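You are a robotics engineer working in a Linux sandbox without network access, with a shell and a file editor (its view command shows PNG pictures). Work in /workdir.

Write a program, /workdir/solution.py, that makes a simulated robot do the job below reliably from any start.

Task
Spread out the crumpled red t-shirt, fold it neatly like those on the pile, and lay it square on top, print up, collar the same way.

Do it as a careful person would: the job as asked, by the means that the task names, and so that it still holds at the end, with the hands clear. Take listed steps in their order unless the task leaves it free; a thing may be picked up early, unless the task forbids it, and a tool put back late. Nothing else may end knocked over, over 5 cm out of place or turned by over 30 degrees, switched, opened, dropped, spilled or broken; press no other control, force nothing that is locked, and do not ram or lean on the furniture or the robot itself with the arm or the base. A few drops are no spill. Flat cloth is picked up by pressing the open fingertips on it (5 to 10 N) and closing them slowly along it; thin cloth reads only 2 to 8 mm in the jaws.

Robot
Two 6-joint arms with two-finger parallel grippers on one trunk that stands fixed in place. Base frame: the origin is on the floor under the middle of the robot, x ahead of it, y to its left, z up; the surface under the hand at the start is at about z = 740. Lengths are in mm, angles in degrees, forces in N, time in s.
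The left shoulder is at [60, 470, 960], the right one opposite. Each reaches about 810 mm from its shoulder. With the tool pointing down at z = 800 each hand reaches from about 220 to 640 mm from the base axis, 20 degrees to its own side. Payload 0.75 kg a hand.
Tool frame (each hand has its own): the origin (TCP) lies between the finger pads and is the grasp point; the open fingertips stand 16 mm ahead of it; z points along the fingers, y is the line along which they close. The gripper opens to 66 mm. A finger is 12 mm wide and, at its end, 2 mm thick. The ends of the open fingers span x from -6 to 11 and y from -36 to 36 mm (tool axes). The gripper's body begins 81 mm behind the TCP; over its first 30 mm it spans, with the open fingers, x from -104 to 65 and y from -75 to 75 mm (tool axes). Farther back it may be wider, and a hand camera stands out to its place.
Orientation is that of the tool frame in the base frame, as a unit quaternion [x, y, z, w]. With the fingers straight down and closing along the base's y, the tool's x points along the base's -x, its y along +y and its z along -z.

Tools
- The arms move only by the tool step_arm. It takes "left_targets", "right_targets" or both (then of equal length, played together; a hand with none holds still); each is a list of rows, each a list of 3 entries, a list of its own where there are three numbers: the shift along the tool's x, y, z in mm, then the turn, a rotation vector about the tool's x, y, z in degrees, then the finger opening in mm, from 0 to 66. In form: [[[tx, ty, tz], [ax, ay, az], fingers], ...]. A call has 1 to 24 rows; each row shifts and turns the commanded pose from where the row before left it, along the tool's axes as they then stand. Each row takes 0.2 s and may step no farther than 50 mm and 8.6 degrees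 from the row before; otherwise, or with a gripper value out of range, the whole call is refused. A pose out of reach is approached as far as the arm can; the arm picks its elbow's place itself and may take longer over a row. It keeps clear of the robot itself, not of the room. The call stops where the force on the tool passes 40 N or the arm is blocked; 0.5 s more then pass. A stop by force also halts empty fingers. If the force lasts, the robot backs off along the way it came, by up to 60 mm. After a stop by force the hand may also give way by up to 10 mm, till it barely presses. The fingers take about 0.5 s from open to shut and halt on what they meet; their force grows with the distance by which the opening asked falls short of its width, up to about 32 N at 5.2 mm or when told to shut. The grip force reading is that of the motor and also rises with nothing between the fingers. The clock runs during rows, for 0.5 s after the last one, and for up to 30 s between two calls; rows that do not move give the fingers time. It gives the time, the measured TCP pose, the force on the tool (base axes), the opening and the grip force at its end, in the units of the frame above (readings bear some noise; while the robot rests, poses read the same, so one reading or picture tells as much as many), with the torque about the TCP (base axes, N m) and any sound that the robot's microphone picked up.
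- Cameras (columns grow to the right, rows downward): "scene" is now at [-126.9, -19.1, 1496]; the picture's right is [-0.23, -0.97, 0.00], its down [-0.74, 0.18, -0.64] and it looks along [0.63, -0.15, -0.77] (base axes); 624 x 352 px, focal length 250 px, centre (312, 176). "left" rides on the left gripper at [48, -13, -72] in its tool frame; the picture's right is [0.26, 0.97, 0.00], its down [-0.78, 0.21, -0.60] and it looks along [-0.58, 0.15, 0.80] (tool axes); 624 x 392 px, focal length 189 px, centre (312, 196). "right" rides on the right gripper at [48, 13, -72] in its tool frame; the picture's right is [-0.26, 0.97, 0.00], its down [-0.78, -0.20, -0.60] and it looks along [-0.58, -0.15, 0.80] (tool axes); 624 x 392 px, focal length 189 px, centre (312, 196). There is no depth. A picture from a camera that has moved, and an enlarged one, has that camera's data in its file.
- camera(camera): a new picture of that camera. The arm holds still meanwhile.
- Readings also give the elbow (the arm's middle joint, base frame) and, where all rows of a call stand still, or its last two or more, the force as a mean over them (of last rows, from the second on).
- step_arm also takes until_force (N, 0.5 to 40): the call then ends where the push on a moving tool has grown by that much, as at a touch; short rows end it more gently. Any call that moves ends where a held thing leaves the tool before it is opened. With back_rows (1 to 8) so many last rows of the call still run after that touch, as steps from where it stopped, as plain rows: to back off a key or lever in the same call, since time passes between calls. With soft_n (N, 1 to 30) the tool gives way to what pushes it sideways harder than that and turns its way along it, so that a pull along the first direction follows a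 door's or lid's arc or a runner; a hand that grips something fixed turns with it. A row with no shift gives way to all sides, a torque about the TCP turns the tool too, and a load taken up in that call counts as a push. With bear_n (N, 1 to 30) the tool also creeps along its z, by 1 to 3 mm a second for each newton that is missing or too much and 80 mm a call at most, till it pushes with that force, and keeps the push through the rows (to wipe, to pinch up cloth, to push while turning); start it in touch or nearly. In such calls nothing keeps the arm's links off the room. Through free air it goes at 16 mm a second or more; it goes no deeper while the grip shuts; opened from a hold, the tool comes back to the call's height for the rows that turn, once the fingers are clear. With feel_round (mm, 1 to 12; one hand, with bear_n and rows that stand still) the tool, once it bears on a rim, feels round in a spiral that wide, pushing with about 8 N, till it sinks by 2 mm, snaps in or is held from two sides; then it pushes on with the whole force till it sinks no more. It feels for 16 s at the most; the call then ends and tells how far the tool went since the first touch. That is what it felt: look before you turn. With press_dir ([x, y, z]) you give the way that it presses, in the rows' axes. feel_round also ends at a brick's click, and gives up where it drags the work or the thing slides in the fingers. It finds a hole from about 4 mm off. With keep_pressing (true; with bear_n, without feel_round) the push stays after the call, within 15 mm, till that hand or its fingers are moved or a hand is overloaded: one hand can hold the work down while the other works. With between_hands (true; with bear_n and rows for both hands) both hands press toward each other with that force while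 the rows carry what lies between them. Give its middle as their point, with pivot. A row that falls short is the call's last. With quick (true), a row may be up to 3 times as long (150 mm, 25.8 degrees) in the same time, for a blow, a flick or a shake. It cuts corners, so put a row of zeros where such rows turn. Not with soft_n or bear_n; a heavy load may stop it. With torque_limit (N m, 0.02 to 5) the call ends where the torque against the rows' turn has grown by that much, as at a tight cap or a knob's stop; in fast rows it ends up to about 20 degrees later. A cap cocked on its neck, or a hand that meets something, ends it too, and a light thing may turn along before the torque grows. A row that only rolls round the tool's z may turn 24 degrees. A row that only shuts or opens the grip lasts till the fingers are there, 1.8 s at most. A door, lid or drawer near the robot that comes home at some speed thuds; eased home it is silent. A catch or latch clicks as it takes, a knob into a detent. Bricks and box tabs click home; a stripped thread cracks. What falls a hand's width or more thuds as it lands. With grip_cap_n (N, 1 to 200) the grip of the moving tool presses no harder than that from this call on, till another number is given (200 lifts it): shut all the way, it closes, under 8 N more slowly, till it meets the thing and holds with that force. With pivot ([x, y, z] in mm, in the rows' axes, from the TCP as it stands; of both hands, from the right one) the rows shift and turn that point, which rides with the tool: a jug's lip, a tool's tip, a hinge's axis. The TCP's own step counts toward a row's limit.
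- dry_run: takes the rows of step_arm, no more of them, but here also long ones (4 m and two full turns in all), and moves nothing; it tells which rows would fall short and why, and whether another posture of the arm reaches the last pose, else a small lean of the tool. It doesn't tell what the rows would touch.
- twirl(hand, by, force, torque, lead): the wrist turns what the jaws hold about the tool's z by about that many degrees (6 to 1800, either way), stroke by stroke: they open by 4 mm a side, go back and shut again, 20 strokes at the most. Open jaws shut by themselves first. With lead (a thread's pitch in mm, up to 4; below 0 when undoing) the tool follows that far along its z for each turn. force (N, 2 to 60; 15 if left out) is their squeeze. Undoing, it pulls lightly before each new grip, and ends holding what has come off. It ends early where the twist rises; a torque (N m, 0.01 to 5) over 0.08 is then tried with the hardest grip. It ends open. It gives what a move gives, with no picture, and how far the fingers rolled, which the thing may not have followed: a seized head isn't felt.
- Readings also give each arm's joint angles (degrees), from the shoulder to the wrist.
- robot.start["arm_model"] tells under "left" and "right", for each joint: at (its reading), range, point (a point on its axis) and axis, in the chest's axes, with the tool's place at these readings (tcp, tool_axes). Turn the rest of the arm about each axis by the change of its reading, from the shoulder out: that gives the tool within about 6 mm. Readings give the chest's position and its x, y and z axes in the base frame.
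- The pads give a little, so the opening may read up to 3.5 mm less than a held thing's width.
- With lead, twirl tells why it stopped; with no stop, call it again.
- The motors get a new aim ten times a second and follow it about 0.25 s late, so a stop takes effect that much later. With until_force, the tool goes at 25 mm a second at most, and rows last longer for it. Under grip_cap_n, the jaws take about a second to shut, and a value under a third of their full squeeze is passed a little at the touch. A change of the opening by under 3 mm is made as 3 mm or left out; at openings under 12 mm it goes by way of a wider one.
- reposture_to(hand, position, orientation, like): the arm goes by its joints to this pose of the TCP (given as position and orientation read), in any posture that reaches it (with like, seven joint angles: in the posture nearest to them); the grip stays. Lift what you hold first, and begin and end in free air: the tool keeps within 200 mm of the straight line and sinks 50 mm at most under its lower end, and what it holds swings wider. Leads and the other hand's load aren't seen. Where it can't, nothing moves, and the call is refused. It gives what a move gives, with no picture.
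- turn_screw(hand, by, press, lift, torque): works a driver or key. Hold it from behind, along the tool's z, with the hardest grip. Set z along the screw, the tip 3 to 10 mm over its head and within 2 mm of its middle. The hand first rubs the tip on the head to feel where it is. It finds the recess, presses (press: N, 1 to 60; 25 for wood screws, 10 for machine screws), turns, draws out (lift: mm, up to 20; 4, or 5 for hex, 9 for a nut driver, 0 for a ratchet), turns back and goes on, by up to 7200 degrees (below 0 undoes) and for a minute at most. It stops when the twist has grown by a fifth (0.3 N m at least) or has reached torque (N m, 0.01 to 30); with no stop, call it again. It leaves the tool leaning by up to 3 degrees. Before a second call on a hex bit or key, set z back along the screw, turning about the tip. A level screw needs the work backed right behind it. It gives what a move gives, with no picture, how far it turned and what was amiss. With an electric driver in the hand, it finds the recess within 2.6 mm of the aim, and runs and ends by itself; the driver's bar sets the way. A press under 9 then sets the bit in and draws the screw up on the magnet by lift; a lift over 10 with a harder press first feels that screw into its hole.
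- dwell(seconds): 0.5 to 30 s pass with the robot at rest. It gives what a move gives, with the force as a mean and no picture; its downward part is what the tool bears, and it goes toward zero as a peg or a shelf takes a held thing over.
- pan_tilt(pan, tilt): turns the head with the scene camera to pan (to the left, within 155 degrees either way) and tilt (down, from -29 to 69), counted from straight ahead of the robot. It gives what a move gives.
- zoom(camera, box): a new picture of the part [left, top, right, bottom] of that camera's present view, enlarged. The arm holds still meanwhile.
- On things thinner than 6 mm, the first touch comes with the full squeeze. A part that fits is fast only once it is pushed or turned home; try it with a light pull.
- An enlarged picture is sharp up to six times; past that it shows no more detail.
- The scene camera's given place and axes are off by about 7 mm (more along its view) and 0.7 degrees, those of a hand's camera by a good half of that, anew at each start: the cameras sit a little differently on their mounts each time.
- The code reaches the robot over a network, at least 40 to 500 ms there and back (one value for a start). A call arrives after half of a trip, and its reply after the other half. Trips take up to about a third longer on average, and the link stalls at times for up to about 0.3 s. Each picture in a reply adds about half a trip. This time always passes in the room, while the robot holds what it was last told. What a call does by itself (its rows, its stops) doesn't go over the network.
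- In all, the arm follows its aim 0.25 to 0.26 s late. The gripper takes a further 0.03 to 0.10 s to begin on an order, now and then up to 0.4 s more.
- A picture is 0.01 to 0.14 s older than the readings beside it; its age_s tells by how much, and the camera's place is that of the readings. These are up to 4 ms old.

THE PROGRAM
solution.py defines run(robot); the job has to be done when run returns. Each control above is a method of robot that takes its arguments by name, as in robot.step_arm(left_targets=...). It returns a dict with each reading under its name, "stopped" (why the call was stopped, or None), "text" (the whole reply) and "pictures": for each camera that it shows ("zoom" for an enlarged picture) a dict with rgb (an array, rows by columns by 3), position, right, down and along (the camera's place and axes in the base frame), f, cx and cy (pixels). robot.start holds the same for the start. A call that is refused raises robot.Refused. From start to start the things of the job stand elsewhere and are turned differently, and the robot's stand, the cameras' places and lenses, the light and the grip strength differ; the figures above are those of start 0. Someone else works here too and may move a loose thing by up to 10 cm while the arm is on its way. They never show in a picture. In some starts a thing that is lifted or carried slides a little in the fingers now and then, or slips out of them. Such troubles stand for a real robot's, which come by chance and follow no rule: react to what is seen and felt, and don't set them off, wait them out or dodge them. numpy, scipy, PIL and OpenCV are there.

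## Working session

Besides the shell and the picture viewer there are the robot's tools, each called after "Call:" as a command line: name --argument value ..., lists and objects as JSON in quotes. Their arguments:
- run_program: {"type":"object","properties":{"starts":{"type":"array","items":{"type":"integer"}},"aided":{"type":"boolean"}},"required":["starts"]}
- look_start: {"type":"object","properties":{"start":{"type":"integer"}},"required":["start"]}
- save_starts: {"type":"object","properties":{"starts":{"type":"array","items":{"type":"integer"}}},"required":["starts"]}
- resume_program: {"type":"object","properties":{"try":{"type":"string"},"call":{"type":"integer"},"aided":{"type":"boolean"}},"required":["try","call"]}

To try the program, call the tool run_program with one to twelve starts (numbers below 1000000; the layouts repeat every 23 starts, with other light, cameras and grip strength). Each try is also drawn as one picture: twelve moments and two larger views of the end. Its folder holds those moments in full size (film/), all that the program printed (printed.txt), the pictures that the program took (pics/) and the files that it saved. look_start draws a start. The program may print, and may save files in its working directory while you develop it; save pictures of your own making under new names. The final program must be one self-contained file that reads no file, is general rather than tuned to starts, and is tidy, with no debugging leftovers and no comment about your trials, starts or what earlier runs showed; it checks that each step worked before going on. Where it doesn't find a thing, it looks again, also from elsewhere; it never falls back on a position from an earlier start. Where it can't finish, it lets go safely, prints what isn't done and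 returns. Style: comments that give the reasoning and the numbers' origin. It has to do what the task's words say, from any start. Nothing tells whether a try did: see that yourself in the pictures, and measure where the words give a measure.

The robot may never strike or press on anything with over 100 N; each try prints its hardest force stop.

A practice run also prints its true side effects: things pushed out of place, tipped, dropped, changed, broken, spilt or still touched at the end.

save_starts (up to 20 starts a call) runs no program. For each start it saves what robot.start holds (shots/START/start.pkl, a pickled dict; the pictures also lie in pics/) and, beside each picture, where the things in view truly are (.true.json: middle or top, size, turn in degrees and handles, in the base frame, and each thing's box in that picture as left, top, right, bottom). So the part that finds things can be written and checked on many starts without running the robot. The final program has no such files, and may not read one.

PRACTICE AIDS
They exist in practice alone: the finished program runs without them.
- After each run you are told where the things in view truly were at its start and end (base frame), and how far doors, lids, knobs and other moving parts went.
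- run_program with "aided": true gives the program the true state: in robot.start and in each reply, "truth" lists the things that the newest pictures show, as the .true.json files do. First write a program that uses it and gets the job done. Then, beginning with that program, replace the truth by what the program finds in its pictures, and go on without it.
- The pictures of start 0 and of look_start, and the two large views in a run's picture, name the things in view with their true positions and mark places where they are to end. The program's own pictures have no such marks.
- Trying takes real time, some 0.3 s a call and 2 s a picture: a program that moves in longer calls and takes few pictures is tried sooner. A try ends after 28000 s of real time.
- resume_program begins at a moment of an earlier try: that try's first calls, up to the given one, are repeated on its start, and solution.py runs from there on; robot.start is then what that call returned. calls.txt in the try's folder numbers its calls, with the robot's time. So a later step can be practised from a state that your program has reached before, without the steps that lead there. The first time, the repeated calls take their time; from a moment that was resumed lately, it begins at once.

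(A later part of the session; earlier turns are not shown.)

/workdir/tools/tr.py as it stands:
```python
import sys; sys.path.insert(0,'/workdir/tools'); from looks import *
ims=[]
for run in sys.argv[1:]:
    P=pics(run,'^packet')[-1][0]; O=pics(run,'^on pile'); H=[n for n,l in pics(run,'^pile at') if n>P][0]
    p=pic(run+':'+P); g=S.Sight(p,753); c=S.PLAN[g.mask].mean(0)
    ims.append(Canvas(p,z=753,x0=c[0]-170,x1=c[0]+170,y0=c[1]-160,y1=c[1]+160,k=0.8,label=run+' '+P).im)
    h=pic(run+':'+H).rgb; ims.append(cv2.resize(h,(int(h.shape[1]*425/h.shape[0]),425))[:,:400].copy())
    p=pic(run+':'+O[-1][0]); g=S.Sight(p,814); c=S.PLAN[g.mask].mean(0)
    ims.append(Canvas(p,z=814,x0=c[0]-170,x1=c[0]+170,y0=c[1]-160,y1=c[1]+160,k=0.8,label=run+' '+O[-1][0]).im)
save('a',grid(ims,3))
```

View /workdir/view/a.png

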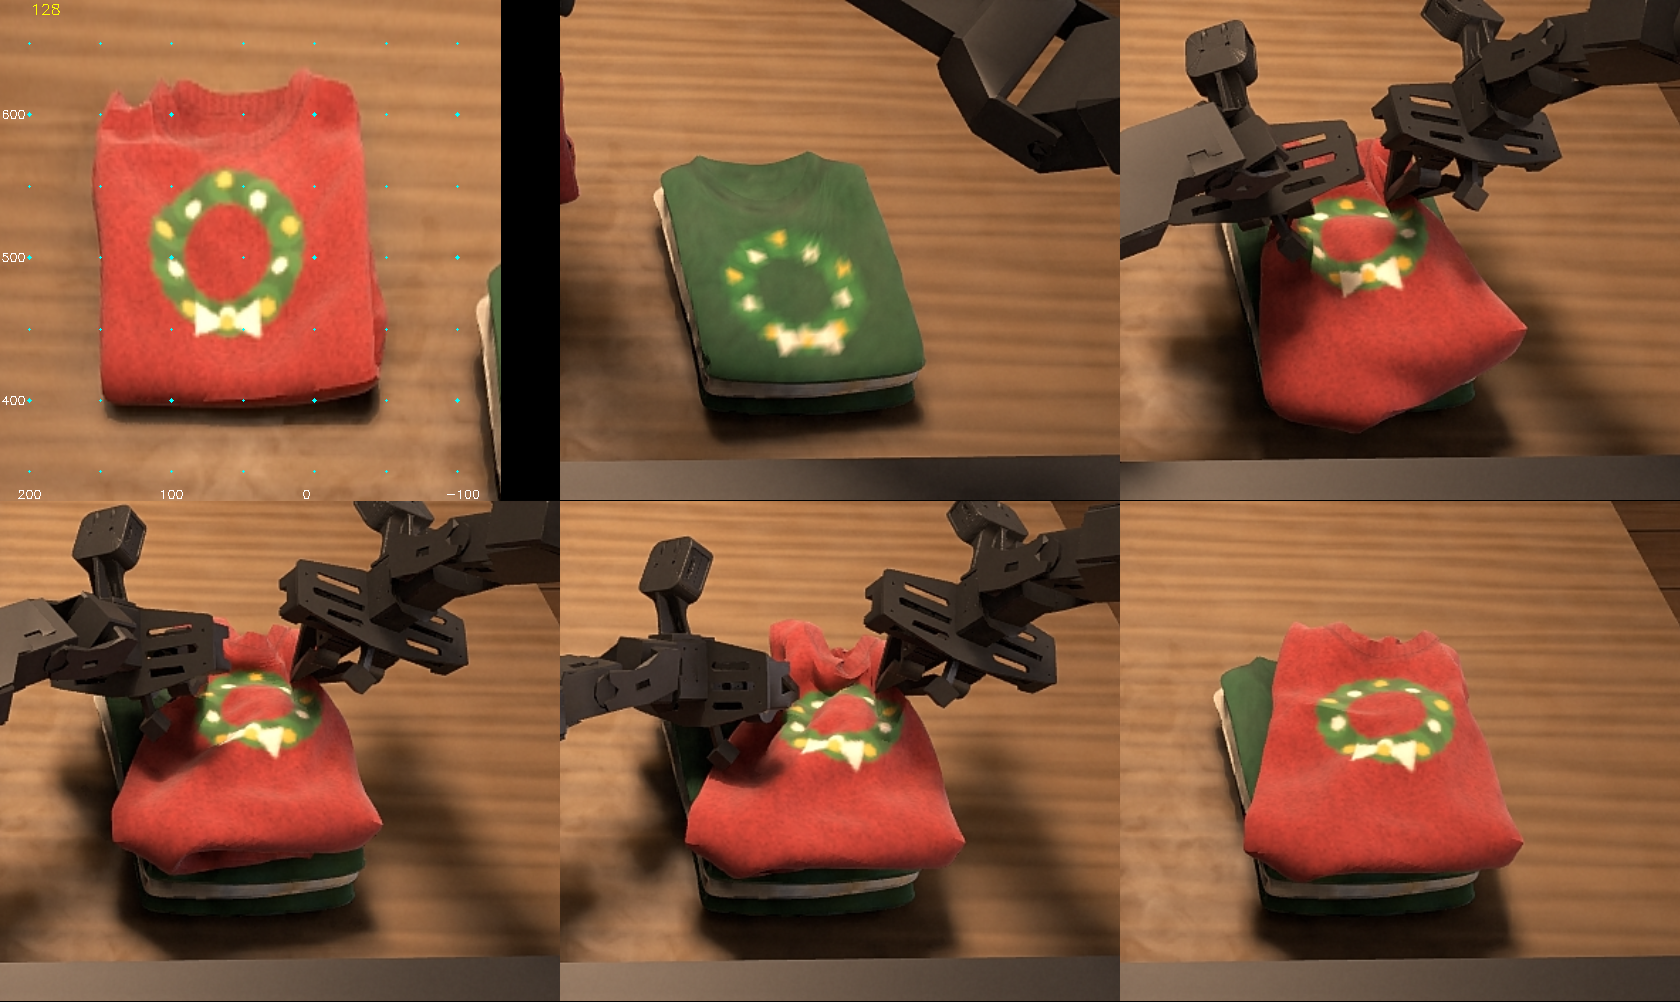

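```bash
cd /workdir; python tools/tr.py 055_start65 052_start37 048_start43 047_start31 046_start30 044_start0; sed -i 's/grid(ims,3)/grid(ims,6,0.72)/' tools/tr.py;  python tools/tr.py 055_start65 052_start37 048_start43 047_start31 046_start30 044_start0 047_start39 045_start13 2>&1 | tail -2; grep -h "^tail\|^on pile\|^trial" runs/04[4-8]*/log.txt | cut -c1-170
```

```text
                                                            ~~~~~~~~~~~~~~~~~~~~~~~~~~~~~~~~~~~~~~~~~~^^^
IndexError: list index out of range
tail 144.29089054369786 grip [528.49067751  20.94218151] span 124.74485694458923
on pile [ 25. -19.] -1.0 [196. 223.] out 23.4801038406097
tail 156.70356381049186 grip [5.37567716e+02 1.47610923e-01] span 117.2209098272192
on pile [ 9. -2.] -6.5 [193. 210.] out 7.682008867136545
on pile [ 11. -11.] -3.0 [195. 194.] out 5.13942353234178
tail 144.73278994092897 grip [554.04286915  43.75252525] span 107.58259546608113
tail 143.5051444691631 grip [551.8954389   42.17938338] span 107.89765478008499
tail 143.46062229090617 grip [550.79102534  40.56797256] span 109.13266103667999
tail 143.39006443403355 grip [550.01793036  39.74810168] span 109.69431839681965
tail 142.90823472896176 grip [549.61110376  39.57081675] span 109.50364339086502
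tail 143.02414099267997 grip [549.69303719  39.68926078] span 109.64803868515256
tail 142.9984300417538 grip [549.58569585  39.9359325 ] span 109.84621999183452
tail 142.9401969591716 grip [548.90440606  40.4416923 ] span 110.03537261556696
tail 143.34100664272336 grip [548.34130923  39.27621585] span 110.31262312635067
tail 152.14456982451827 grip [528.73609763  56.39086285]
on pile [ 19. -26.] -2.0 [180. 243.] out 12.097428404394336
on pile [ 19. -26.] -2.0 [180. 243.] out 12.320779164407341
tail 144.96960357414923 grip [536.32266054  66.90059774] {'left': np.float64(51.308884374580714), 'right': np.float64(-71.60788270795379)}
on pile [0. 2.] 10.0 [202. 218.] out 5.405030853034674
on pile [0. 2.] 10.0 [201. 218.] out 5.886867598164244
tail 141.89890288313575 grip [535.94259818  -7.50898643] {'left': np.float64(69.25635763406504), 'right': np.float64(-63.66806538374114)}
on pile [-15. -17.] 9.5 [206. 207.] out 7.859541196023073
on pile [-14. -16.] 7.0 [207. 206.] out 8.214202589139632
tail 156.1837137559014 grip [542.4500781  12.6337876] {'left': np.float64(68.32202894743783), 'right': np.float64(-65.7175222014659)} tops [ 99.51769752 101.        ]
tail 155.7239706449526 grip [543.28478048   4.1100815 ] {'left': np.float64(65.11809983818213), 'right': np.float64(-65.7175222014659)} tops [92.11809984 95.        ]
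trial 0 [-12.  -1.] 6.0 miss 24.819072820664488 at [array([54., 50., 19.]), array([-54.,  51.,  18.])] grip 50.556863280657055
trial 1 [0. 9.] -4.5 miss 13.254182814343338 at [array([60., 61., 22.]), array([-47.,  50.,  19.])] grip 50.556863280657055
on pile [11.  7.] -4.5 [199. 205.] out 8.567471760018122 edges [ 28.  -2.   2. -12.]
on pile [12.  7.] -5.0 [199. 205.] out 7.801780214521074 edges [ 28.  -1.   2. -12.]
```

View /workdir/view/a.png

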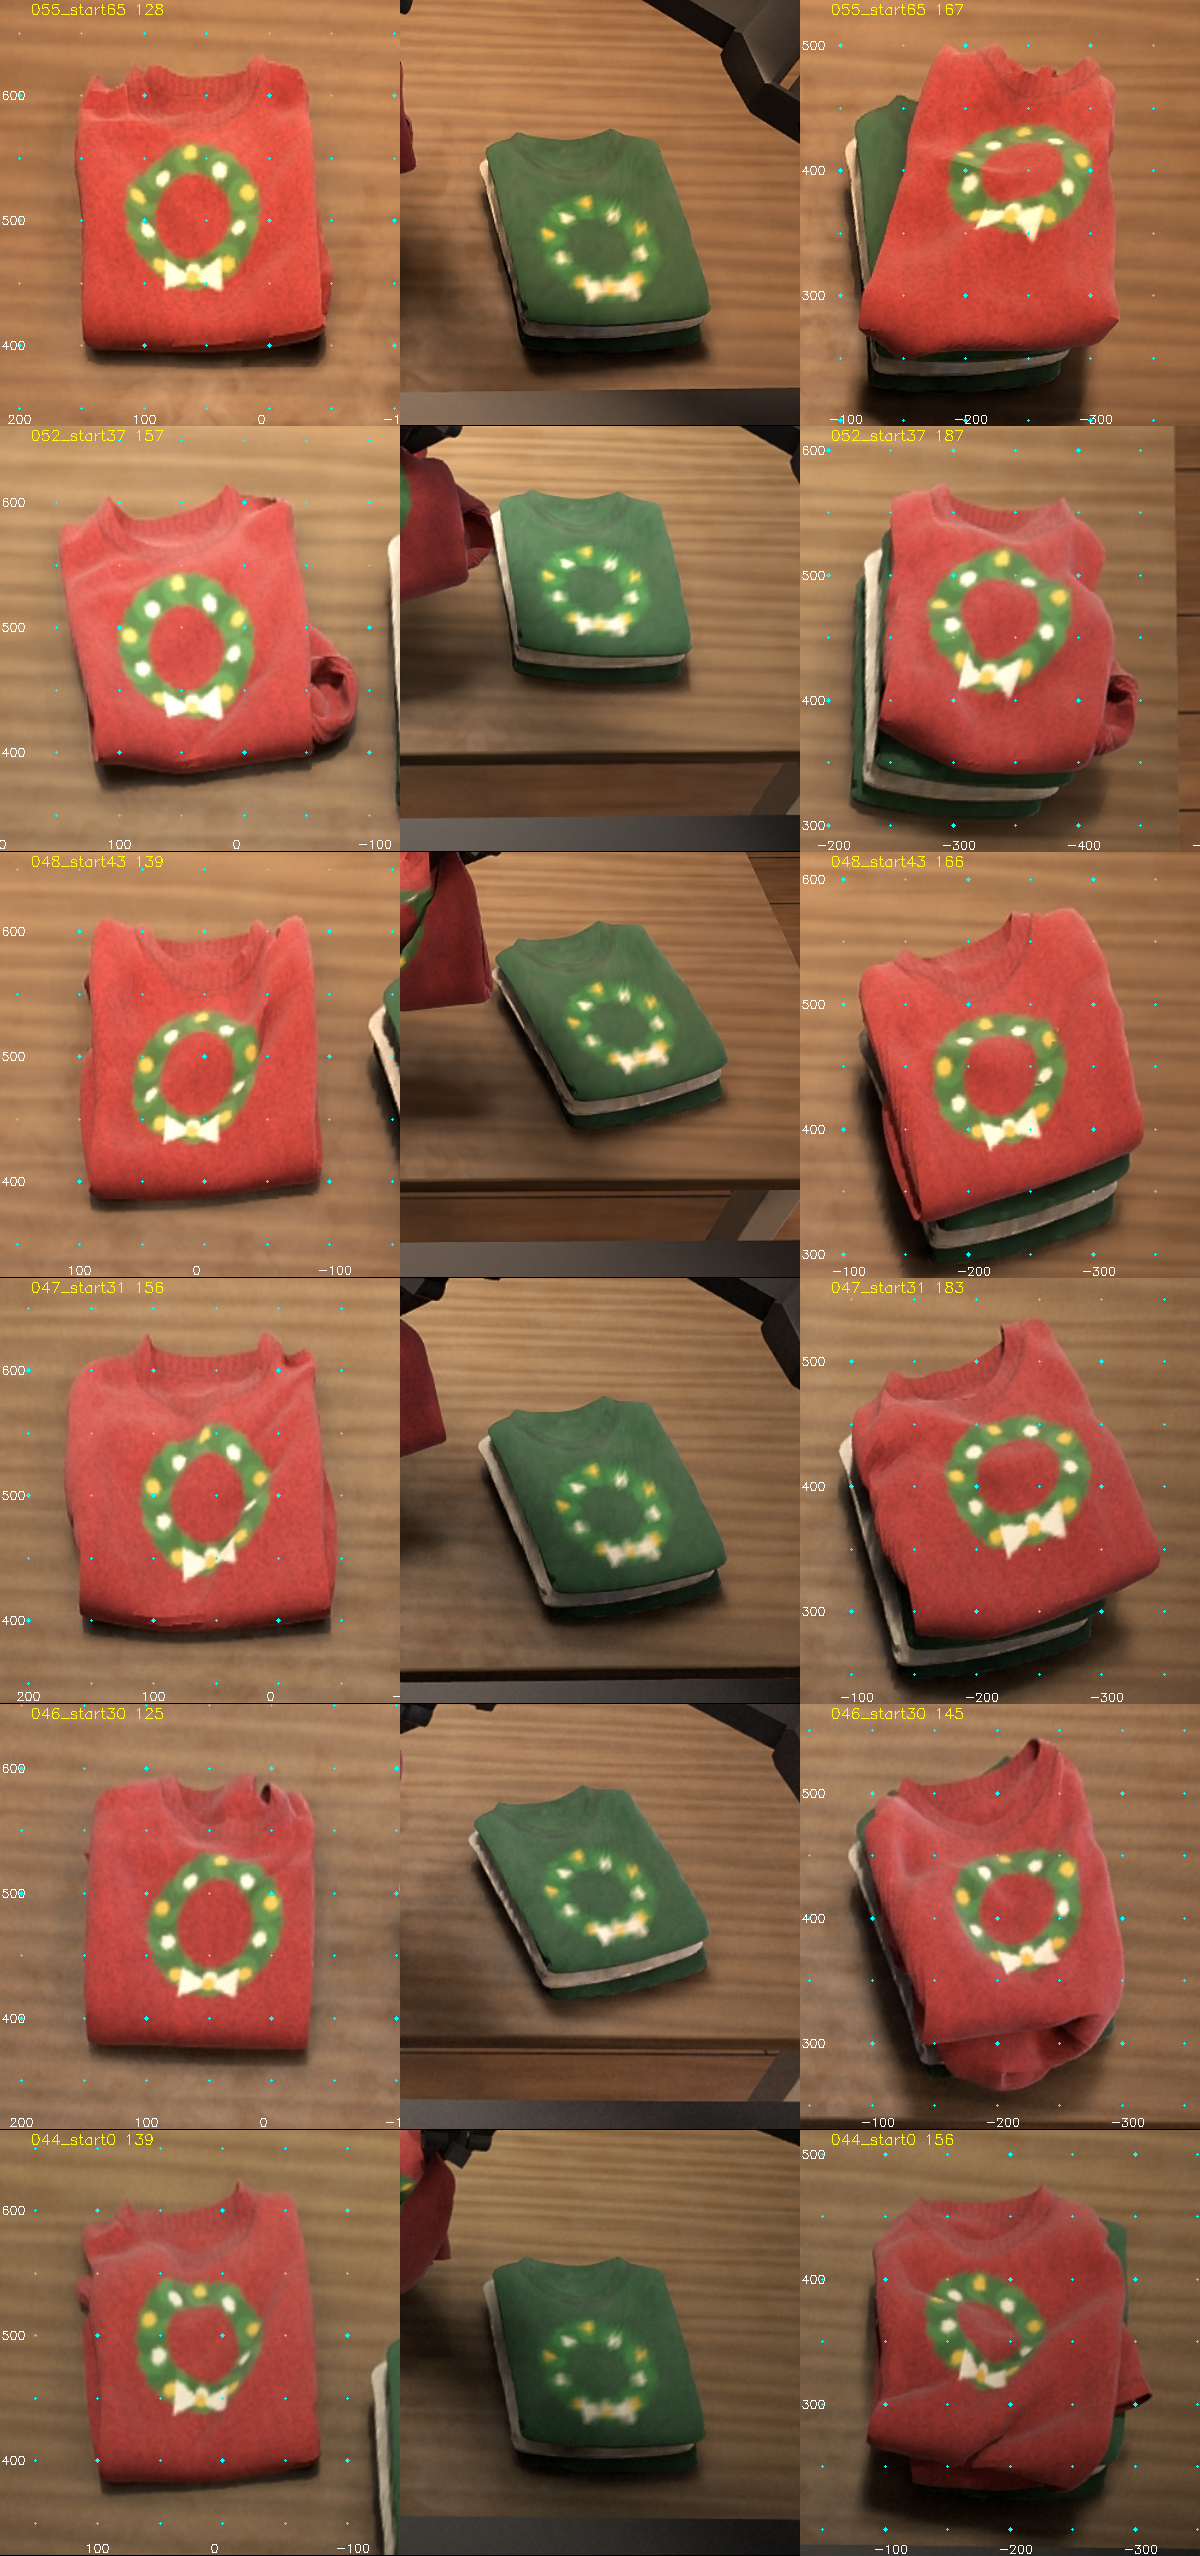

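```bash
cd /workdir; for r in 031_start0 042_start12 043_start16 043_start7 044_start0 044_start20 045_start13 046_start30 047_start31 047_start39 048_start43 052_start37; do echo "== $r"; sed -n '/^tail/,/carry<lay_on_pile/p' runs/$r/log.txt | grep "step_arm\|^tail" | head -12 | sed 's/real=[0-9]* step_arm//; s/ w\[[^]]*\]//g; s/np.float64//g; s/press_and_shut<pinch/P/' | cut -c1-150; done
```

```text
== 031_start0
== 042_start12
== 043_start16
tail 133.66396527157164 grip [555.79541909 -15.76181324] span 122.95977527843814
143 t=223.0  pinch<lay_on_pile | l [531, 61, 801] F[-7, 6, 2] gap 65.7/0 | r [579, -87, 806] F[-5, -3, 2] gap 65.9/0
145 t=224.1  P | l [531, 54, 762] F[-8, 10, 3] gap 65.7/0 | r [581, -85, 762] F[-1, 0, 2] gap 65.9/0
146 t=224.8  P | l [532, 54, 753] F[-8, 7, 4] gap 65.7/0 | r [581, -84, 756] F[-9, -6, 10] gap 65.9/0
147 t=225.6  P | l [535, 51, 752] F[-8, 8, 11] gap 65.3/0 | r [581, -84, 756] F[-13, -8, 10] gap 65.9/0
148 t=226.9  P | l [538, 43, 742] F[-7, 8, 7] gap 16.8/2 | r [586, -76, 754] F[-5, -5, 11] gap 8.0/15
149 t=227.7  P | l [537, 39, 744] F[1, -1, 7] gap 6.7/24 | r [586, -76, 754] F[-5, -4, 10] gap 8.0/15
150 t=230.5  carry<lay_on_pile | l [446, 25, 951] F[0, -1, -6] gap 6.3/22 | r [487, -93, 952] F[0, 0, -6] gap 7.3/12
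== 043_start7
tail 142.28424913729873 grip [534.29886822 -36.50960565] span 136.3296549291834
105 t=187.6  pinch<lay_on_pile | l [526, 41, 805] F[-5, 5, 3] gap 65.9/0 | r [543, -113, 805] F[-9, -6, 2] gap 65.9/0
107 t=189.2  P | l [527, 39, 761] F[-7, 9, 4] gap 65.9/0 | r [545, -109, 766] F[2, 1, 3] gap 65.9/0
108 t=190.3  P | l [527, 38, 754] F[-8, 9, 5] gap 65.9/0 | r [544, -109, 757] F[2, 0, 2] gap 65.9/0
109 t=191.2  P | l [529, 36, 754] F[-12, 12, 11] gap 65.9/1 | r [545, -108, 754] F[-3, -3, 12] gap 65.9/0
110 t=193.1  P | l [529, 20, 747] F[-6, 4, 9] gap 8.6/31 | r [546, -98, 750] F[-6, -3, 11] gap 5.0/31
111 t=196.1  carry<lay_on_pile | l [438, 21, 960] F[1, -2, -5] gap 8.3/31 | r [451, -110, 964] F[0, 0, -5] gap 5.0/31
== 044_start0
tail 144.29089054369786 grip [528.49067751  20.94218151] span 124.74485694458923
114 t=192.9  pinch<lay_on_pile | l [521, 95, 807] F[-3, 4, 3] gap 66.0/0 | r [538, -53, 807] F[-5, -4, 3] gap 66.0/0
116 t=194.4  P | l [520, 93, 764] F[-3, 4, 3] gap 66.0/0 | r [539, -52, 761] F[-8, -7, 4] gap 66.0/0
117 t=195.3  P | l [521, 92, 758] F[-6, 6, 9] gap 66.0/0 | r [539, -51, 754] F[-12, -11, 8] gap 66.0/0
118 t=197.1  P | l [523, 78, 752] F[-7, 6, 11] gap 7.6/28 | r [543, -38, 751] F[-8, -7, 10] gap 4.4/32
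119 t=200.1  carry<lay_on_pile | l [430, 77, 967] F[1, -2, -5] gap 7.2/26 | r [446, -46, 967] F[0, 2, -5] gap 4.3/32
== 044_start20
tail 156.70356381049186 grip [5.37567716e+02 1.47610923e-01] span 117.2209098272192
106 t=167.0  pinch<lay_on_pile | l [527, 70, 801] F[-8, 7, 2] gap 65.9/0 | r [545, -65, 811] F[-4, -3, 2] gap 65.9/0
108 t=168.1  P | l [532, 66, 763] F[-9, 8, 3] gap 65.9/0 | r [547, -64, 760] F[-3, -2, 4] gap 65.9/0
109 t=168.8  P | l [532, 65, 754] F[-8, 7, 4] gap 65.9/0 | r [547, -64, 753] F[-4, -3, 4] gap 65.9/0
110 t=169.6  P | l [534, 63, 753] F[-13, 12, 12] gap 65.9/0 | r [548, -63, 752] F[-4, -4, 13] gap 65.9/0
111 t=171.3  P | l [538, 52, 746] F[-5, 5, 8] gap 6.3/12 | r [549, -53, 748] F[-8, -7, 8] gap 8.9/11
112 t=174.1  carry<lay_on_pile | l [440, 52, 977] F[-1, 0, -6] gap 6.3/11 | r [454, -58, 982] F[1, 1, -5] gap 7.8/8
== 045_start13
tail 144.73278994092897 grip [554.04286915  43.75252525] span 107.58259546608113
103 t=165.0  pinch<lay_on_pile | l [528, 117, 804] F[-7, 5, 3] gap 65.5/0 | r [580, -29, 806] F[-10, -7, 2] gap 65.9/0
105 t=166.8  P | l [528, 115, 761] F[-4, 2, 4] gap 65.1/0 | r [582, -27, 764] F[-4, -2, 2] gap 65.7/0
106 t=172.9  let_go<set_down | l [528, 115, 761] F[3, -2, 1] gap 30.2/0 | r [581, -28, 763] F[3, 1, 0] gap 27.9/0
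107 t=176.6  step_aside<let_go | l [295, 471, 977] F[8, -1, 1] gap 40.3/0 | r [312, -474, 977] F[8, 0, 1] gap 39.9/0
tail 143.5051444691631 grip [551.8954389   42.17938338] span 107.89765478008499
111 t=180.4  pinch<lay_on_pile | l [527, 115, 804] F[-7, 5, 2] gap 65.9/0 | r [577, -34, 809] F[-12, -8, 2] gap 65.9/0
113 t=181.8  P | l [528, 113, 762] F[-6, 5, 7] gap 65.9/0 | r [582, -25, 763] F[0, -2, 10] gap 65.9/0
114 t=183.2  P | l [531, 108, 754] F[6, -5, 0] gap 32.5/0 | r [584, -23, 759] F[-7, -4, -1] gap 30.0/0
115 t=184.9  let_go<set_down | l [531, 110, 754] F[7, -4, 0] gap 30.4/0 | r [584, -22, 760] F[-6, -3, 0] gap 30.2/0
116 t=188.5  step_aside<let_go | l [293, 475, 980] F[7, 0, 2] gap 39.7/0 | r [309, -472, 977] F[8, 0, 1] gap 40.1/0
tail 143.46062229090617 grip [550.79102534  40.56797256] span 109.13266103667999
== 046_start30
tail 152.14456982451827 grip [528.73609763  56.39086285]
103 t=162.9  pinch<lay_on_pile | l [530, 129, 803] F[-8, 5, 3] gap 65.7/0 | r [529, -13, 805] F[-7, -7, 2] gap 65.5/0
105 t=164.1  P | l [530, 126, 767] F[-8, 5, 4] gap 65.7/0 | r [530, -11, 767] F[3, 3, 3] gap 65.5/0
106 t=164.9  P | l [530, 125, 758] F[-7, 4, 5] gap 65.7/0 | r [529, -12, 756] F[-12, -12, 6] gap 65.5/1
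107 t=165.7  P | l [532, 124, 758] F[-9, 7, 7] gap 65.7/0 | r [529, -12, 756] F[-15, -13, 11] gap 65.9/1
108 t=167.5  P | l [536, 112, 747] F[-7, 4, 12] gap 8.2/19 | r [533, 0, 749] F[-9, -8, 9] gap 5.7/26
109 t=170.4  carry<lay_on_pile | l [440, 114, 976] F[1, 0, -5] gap 7.6/18 | r [440, 6, 971] F[1, -1, -5] gap 5.5/26
== 047_start31
tail 144.96960357414923 grip [536.32266054  66.90059774] {'left': (51.308884374580714), 'right': (-71.60788270795379)}
130 t=220.2  pinch<lay_on_pile | l [532, 121, 803] F[-7, 4, 3] gap 65.9/0 | r [541, -5, 802] F[-15, -12, 0] gap 65.8/0
134 t=223.1  P | l [534, 117, 771] F[-8, 5, 8] gap 65.8/0 | r [545, 0, 768] F[4, 3, 3] gap 65.8/0
135 t=224.1  P | l [535, 116, 770] F[-7, 5, 8] gap 65.7/0 | r [546, 0, 760] F[1, 1, 6] gap 65.7/0
136 t=225.1  P | l [536, 115, 770] F[-5, 4, 8] gap 65.7/0 | r [547, 1, 759] F[-14, -12, 12] gap 65.5/0
137 t=227.3  P | l [541, 106, 759] F[-9, 6, 11] gap 5.1/30 | r [550, 9, 748] F[-1, 0, 8] gap 9.3/30
138 t=230.3  carry<lay_on_pile | l [445, 96, 970] F[0, 1, -6] gap 5.0/30 | r [451, 4, 963] F[-1, -2, -5] gap 9.0/30
== 047_start39
tail 141.89890288313575 grip [535.94259818  -7.50898643] {'left': (69.25635763406504), 'right': (-63.66806538374114)}
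127 t=204.9  pinch<lay_on_pile | l [529, 62, 803] F[-8, 7, 2] gap 65.9/0 | r [544, -76, 803] F[-8, -6, 3] gap 65.9/0
131 t=207.4  P | l [529, 60, 768] F[-4, 3, 3] gap 65.9/0 | r [545, -73, 759] F[-12, -8, 3] gap 65.9/0
132 t=208.4  P | l [529, 59, 760] F[1, 0, 4] gap 65.9/0 | r [546, -71, 759] F[-15, -12, 13] gap 65.9/0
133 t=209.4  P | l [531, 57, 757] F[-8, 7, 12] gap 65.2/0 | r [547, -71, 759] F[-13, -10, 9] gap 65.9/0
134 t=211.2  P | l [532, 51, 743] F[-4, 5, 8] gap 3.9/21 | r [550, -61, 753] F[-10, -7, 12] gap 8.4/18
135 t=212.7  pinch<lay_on_pile | l [532, 40, 757] F[-7, 2, 14] gap 63.8/0
136 t=214.3  pinch<lay_on_pile | l [530, 69, 809] F[3, -2, 3] gap 65.9/0
138 t=215.9  P | l [528, 71, 765] F[4, -2, 4] gap 65.9/0
139 t=216.9  P | l [527, 71, 756] F[-3, 2, 7] gap 65.8/0
140 t=218.8  P | l [530, 64, 740] F[-5, 5, 10] gap 3.5/4
141 t=219.8  P | l [530, 64, 740] F[-5, 4, 10] gap 3.4/4
== 048_start43
tail 156.1837137559014 grip [542.4500781  12.6337876] {'left': (68.32202894743783), 'right': (-65.7175222014659)} tops [ 99.51769752 101.        ]
105 t=182.4  pinch<lay_on_pile | l [533, 84, 800] F[-8, 6, 2] gap 65.7/0 | r [546, -53, 806] F[-11, -9, 2] gap 66.0/0
107 t=183.8  P | l [537, 81, 767] F[-8, 6, 4] gap 65.7/0 | r [550, -51, 762] F[-11, -8, 3] gap 66.0/0
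108 t=184.8  P | l [538, 80, 759] F[-9, 7, 5] gap 65.7/0 | r [552, -49, 756] F[-15, -11, 9] gap 66.0/0
109 t=185.7  P | l [540, 77, 759] F[-9, 7, 10] gap 65.4/0 | r [552, -48, 756] F[-14, -12, 9] gap 66.0/0
110 t=186.9  P | l [540, 74, 748] F[8, -8, -1] gap 7.5/29 | r [553, -46, 751] F[2, 3, -1] gap 27.3/2
111 t=193.6  let_go<set_down | l [539, 70, 751] F[2, -2, 2] gap 30.3/0 | r [550, -42, 752] F[0, 0, 0] gap 30.6/0
112 t=197.3  step_aside<let_go | l [302, 470, 986] F[8, 0, 2] gap 40.5/0 | r [304, -470, 981] F[7, 0, 1] gap 39.6/0
tail 155.7239706449526 grip [543.28478048   4.1100815 ] {'left': (65.11809983818213), 'right': (-65.7175222014659)} tops [92.11809984 95.        ]
114 t=201.1  pinch<lay_on_pile | l [541, 74, 807] F[-9, 6, 2] gap 66.0/0 | r [547, -64, 813] F[-8, -6, 2] gap 65.4/0
116 t=202.7  P | l [541, 69, 765] F[-9, 7, 4] gap 66.0/0 | r [549, -60, 769] F[3, 2, 5] gap 65.4/0
117 t=203.7  P | l [542, 69, 757] F[-11, 9, 7] gap 66.0/0 | r [550, -57, 765] F[-8, -3, 8] gap 64.8/0
== 052_start37
tail 143.01105856286904 grip [527.09484706  47.06319468] {'left': (54.985018517661615), 'right': -46} tops [98. 99.]
131 t=209.6  pinch<lay_on_pile | l [512, 101, 797] F[-7, 6, 3] gap 66.0/0 | r [538, -1, 808] F[-8, -8, 2] gap 66.0/0
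133 t=210.6  P | l [514, 98, 767] F[-8, 5, 5] gap 66.0/0 | r [539, 5, 767] F[4, 3, 2] gap 66.0/0
134 t=211.4  P | l [517, 96, 766] F[-9, 6, 10] gap 65.7/0 | r [539, 7, 758] F[-1, 0, 6] gap 65.7/0
135 t=213.1  P | l [522, 90, 754] F[-4, 4, 10] gap 8.1/8 | r [541, 18, 747] F[7, 7, 8] gap 7.5/29
136 t=215.8  carry<lay_on_pile | l [434, 66, 961] F[0, 1, -6] gap 7.2/6 | r [445, 1, 965] F[-2, -2, -6] gap 7.2/28
```

```bash
cd /workdir; ls; wc -l src/*.py; cat src/a_doc.py src/a_motion.py
```

```text
__pycache__
build.sh
exp
final.sh
pics
runs
shots
solution.py
src
start0
tools
view
   13 src/a_doc.py
  230 src/a_motion.py
  310 src/b_vision.py
  747 src/c_job.py
   49 src/dev_log.py
 1349 total
"""Spread out the red t-shirt, fold it like those on the pile and lay it square on top.

1. The heap is hung from a corner and from the end that then trails, and laid out by this diagonal.
   That leaves neck and shoulders flat.
2. Hung from its shoulders, the shirt is laid out print down, with its collar toward the robot.
3. The sleeves are folded in and take the sides with them; the sides are drawn further in at the hem.
4. The shoulders are brought over the hem, which turns the print up and the collar away from the robot.
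5. The packet keeps its shape only when carried by both sides, and the left hand does not reach the pile.
   So the pile is slid nearer, gets the packet, and is slid back to its place.

Every step begins with a look that checks the step before. Lengths are in mm and angles in degrees,
in the robot's base frame.
"""
from collections import namedtuple
from contextlib import suppress

import cv2
import numpy as np
from scipy import ndimage
from scipy.spatial.transform import Rotation as Rot

LEFT, RIGHT = 'left', 'right'
HANDS = (LEFT, RIGHT)
SIDE = {LEFT: 1, RIGHT: -1}          # sign of y on each hand's own side
OTHER = {LEFT: RIGHT, RIGHT: LEFT}
SHOULDER = {hand: np.array([60., 470 * SIDE[hand], 960]) for hand in HANDS}
TABLE = 740.
TIP = np.array([3., 0, 15])          # middle of the fingertips, in the tool frame
DOWN = Rot.from_quat([0, 1, 0, 0])   # fingers down, closing along the base's y


class Setback(Exception):
    """A step did not work out; it is tried again from what is then seen."""


class Spoilt(Setback):
    """The shirt does not lie as this step needs it, and has to be spread out anew."""


def vec(*parts):
    return np.hstack(parts).astype(float)


def unit(v):
    return v / np.linalg.norm(v)


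def direction(degrees):
    return np.array([np.cos(np.radians(degrees)), np.sin(np.radians(degrees))])


def bearing(v):
    return np.degrees(np.arctan2(v[1], v[0]))


def wrap(degrees, period=360):
    return (degrees + period / 2) % period - period / 2


# ---------------------------------------------------------------- the arms

def radial(hand, point):
    """Heading from the hand's shoulder to a point."""
    return bearing(np.asarray(point)[:2] - SHOULDER[hand][:2])


def attitude(yaw, lean=0, toward=None):
    """Fingers down and closing across the heading yaw, then leant so that they point toward a heading."""
    axis = vec(direction((yaw if toward is None else toward) - 90), 0)
    return Rot.from_rotvec(axis * np.radians(lean)) * Rot.from_euler('z', yaw, degrees=True) * DOWN


def lean_of(rot):
    return np.degrees(np.arccos(np.clip(-rot.apply([0, 0, 1])[2], -1, 1)))


def steepest(tip):
    """The lean at which the gripper's body (65 mm to the side, 97 mm behind the tips) is 15 mm over the table."""
    return np.interp(tip[2] - TABLE, [0, 30, 70, 300], [46, 55, 66, 82])


def spare_reach(hand, tip, rot):
    """Reach left over at a pose, in mm.

    From the arm model: upper arm 306, forearm 300, wrist to TCP 200. The shoulder stops with the
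    elbow 302 out and 46 up, so below that only the forearm reaches on.
    """
    wrist = tip - rot.apply(TIP + [0, 0, 200]) - SHOULDER[hand]
    out = np.hypot(wrist[0], wrist[1])
    if wrist[2] > 90:
        return 603 - np.hypot(out, wrist[2])
    return 300 - np.hypot(max(out - 302, 0), wrist[2] - 46)


Goal = namedtuple('Goal', 'tip rot gap', defaults=(None, None, None))   # None: as before


def in_air(hand, tip, yaw=None, gap=None, lean=0, toward=None):
    """A goal that leans outward just as far as the reach asks; leaning in the arm's plane spares the wrist."""
    tip = vec(tip)
    out = radial(hand, tip)
    leans = np.arange(min(lean, steepest(tip)), steepest(tip) + 1, 2)
    rots = [attitude(out if yaw is None else yaw, each, out if toward is None else toward) for each in leans]
    spare = np.array([spare_reach(hand, tip, rot) for rot in rots])
    best = np.argmax(np.minimum(spare, 20))
    if spare[best] < 8:      # beyond reach: stop short in x, which keeps the hands' distance in y
        return in_air(hand, tip - [4, 0, 0], yaw, gap, lean, toward) if tip[0] > 250 else Goal(tip, rots[best], gap)
    return Goal(tip, rots[best], gap)


def within_reach(hand, goal):
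    """The goal, leant outward by as little as keeps the wrist in reach; if that won't do, drawn in as well."""
    out = radial(hand, goal.tip)
    rots = [attitude(0, more, out) * DOWN.inv() * goal.rot for more in range(0, 40, 2)]
    rots = rots[:1] + [rot for rot in rots if lean_of(rot) <= steepest(goal.tip)]
    rot = max(rots, key=lambda each: min(spare_reach(hand, goal.tip, each), 7))
    return Goal(goal.tip - vec(direction(out), 0) * max(5 - spare_reach(hand, goal.tip, rot), 0), rot, goal.gap)


def on_table(hand, point, yaw=None, lean=0):
    """A goal with both fingertips on a point of the table, as near the wished yaw as reach allows; else None."""
    tip, out = vec(point, TABLE), radial(hand, point)
    if tip[0] < 245:         # the gripper would meet the robot's own plate, which ends at x = 185
        return None
    yaw = out if yaw is None else out + wrap(yaw - out)
    for turned in np.linspace(yaw, out, 10):
        for leant in range(lean, 45, 2):
            # Both fingertips still press if the jaws tilt sideways by up to 5 degrees.
            skew = np.degrees(np.arcsin(min(5 / max(leant, 1), 1)))
            rot = attitude(turned, leant, turned + np.clip(out - turned, -skew, skew))
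            if spare_reach(hand, tip, rot) > 8:
                return Goal(tip, rot)
    return None


class Arms:
    """Moves the fingertips along straight lines between goals given in the base frame."""

    def __init__(self, robot):
        self.robot = robot
        self.reading = robot.start
        self.asked = {}                  # the goals as they were sent
        self.wished = {}                 # the attitudes before any lean was added for reach
        for hand in HANDS:
            self.take_as_asked(hand, 0 if self.reading[hand + '_grip_force'] > 2 else min(self.gap(hand), 66))

    def take_as_asked(self, hand, gap):
        self.asked[hand], self.wished[hand] = Goal(self.tip(hand), self.rot(hand), gap), self.rot(hand)

    def rot(self, hand):
        return Rot.from_quat(self.reading[hand + '_orientation'])

    def tip(self, hand):
        return vec(self.reading[hand + '_position']) + self.rot(hand).apply(TIP)

    def gap(self, hand):
        return self.reading[hand + '_finger_gap']

    def lag(self, hand):
        """How far the soft joints leave the fingertips from where they were sent."""
        return self.tip(hand) - self.asked[hand].tip

    def upward_force(self, hand):
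        return self.reading[hand + '_contact_force'][2]

    def give(self, hand):
        """How far the arm yields to a newton from below: as a cantilever does, 1.4 mm at 650 from the shoulder."""
        return 1.4 * (np.linalg.norm((self.tip(hand) - SHOULDER[hand])[:2]) / 650) ** 3

    def has_shut(self, hand):
        return self.reading[hand + '_grip_force'] > 4

    def holds(self, hand):
        """Empty jaws read 0; the shirt's two layers read 1 mm, and 2 when doubled."""
        return self.asked[hand].gap == 0 and self.gap(hand) > 0.15

    def move(self, *ways, step=45):
        """Pass through the ways, each a dict of hand: Goal, in rows of at most step mm and 7.5 degrees."""
        hands = [hand for hand in HANDS if any(hand in way for way in ways)]
        track = [{hand: self.asked[hand] for hand in hands}]
        for way in ways:
            begin = track[-1]
            end = {}
            for hand in hands:
                # A lean added for reach is not kept: on the way back it would take the wrist through its dead point.
                before = begin[hand]._replace(rot=self.wished[hand])
                goal = Goal(*(old if new is None else new for new, old in zip(way.get(hand, Goal()), before)))
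                end[hand], self.wished[hand] = within_reach(hand, goal), goal.rot
            shift = {hand: end[hand].tip - begin[hand].tip for hand in hands}
            turn = {hand: (begin[hand].rot.inv() * end[hand].rot).as_rotvec() for hand in hands}
            count = int(np.ceil(max(max(np.linalg.norm(shift[hand]) / step,
                                        np.degrees(np.linalg.norm(turn[hand])) / 7.5, 1) for hand in hands)))
            for part in np.arange(1, count + 1) / count:
                track.append({hand: Goal(begin[hand].tip + part * shift[hand],
                                         begin[hand].rot * Rot.from_rotvec(part * turn[hand]), end[hand].gap)
                              for hand in hands})
        for first in range(0, len(track) - 1, 24):
            self.play(track[first:first + 25])

    def play(self, track):
        """One call of step_arm from the first pose of the track to its last."""
        rows = {}
        for hand in track[0]:
            poses = [(goal.tip - goal.rot.apply(TIP), goal.rot, goal.gap) for goal in (each[hand] for each in track)]
            rows[hand + '_targets'] = [
                [rot0.inv().apply(place - place0).tolist(), (rot0.inv() * rot).as_rotvec(degrees=True).tolist(), float(gap)]
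                for (place0, rot0, _), (place, rot, gap) in zip(poses, poses[1:])]
        self.reading = self.robot.step_arm(**rows)
        self.asked.update(track[-1])
        stopped = self.reading['stopped']
        if stopped or 'out of reach' in self.reading['text'] or any(np.linalg.norm(self.lag(hand)) > 50 for hand in track[0]):
            # The call ended early for both hands, so later rows start from where they stand.
            reached = 1 + np.argmin([sum(np.linalg.norm(each[hand].tip - self.tip(hand)) for hand in each) for each in track[1:]])
            for hand in track[0]:
                self.take_as_asked(hand, track[reached][hand].gap)
            # Open fingers that press hard count as holding something, which seems lost as soon as they ease off.
            if not (stopped and 'left the tool' in stopped and all(goal.gap > 0 for goal in track[0].values())):
                raise Setback('a move ended early: %s' % (stopped or 'out of reach'))
            self.move(*track[reached:])

    def feel_down(self, hand, depth):
        """Sink slowly till the fingers touch or have gone so deep; the joints' friction alone may read as 10 N."""
        goal = self.asked[hand]
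        row = [goal.rot.inv().apply([0, 0, -depth / 24]).tolist(), [0, 0, 0], float(goal.gap)]
        self.reading = self.robot.step_arm(**{hand + '_targets': [row] * 24}, until_force=12)
        self.asked[hand] = goal._replace(tip=goal.tip - [0, 0, depth])
        if self.reading['stopped']:
            self.take_as_asked(hand, goal.gap)

    def unwind(self, hand):
        """Open the fingers and go aside joint by joint, which frees an arm that has come to a joint's stop."""
        with suppress(Setback, self.robot.Refused):
            self.move({hand: Goal(gap=40)})
        for goal in (in_air(hand, [400, 150 * SIDE[hand], 1050]), self.aside(hand)):
            with suppress(self.robot.Refused):
                self.reading = self.robot.reposture_to(hand=hand, position=(goal.tip - goal.rot.apply(TIP)).tolist(),
                                                       orientation=goal.rot.as_quat().tolist(), like=[0, -20, 0, 123, 0, 77, 0])
        self.take_as_asked(hand, 40)

    @staticmethod
    def aside(hand):
        """Beside the work and out of the scene camera's way."""
        return Goal(vec(300, 470 * SIDE[hand], 980), attitude(0), 40)
```

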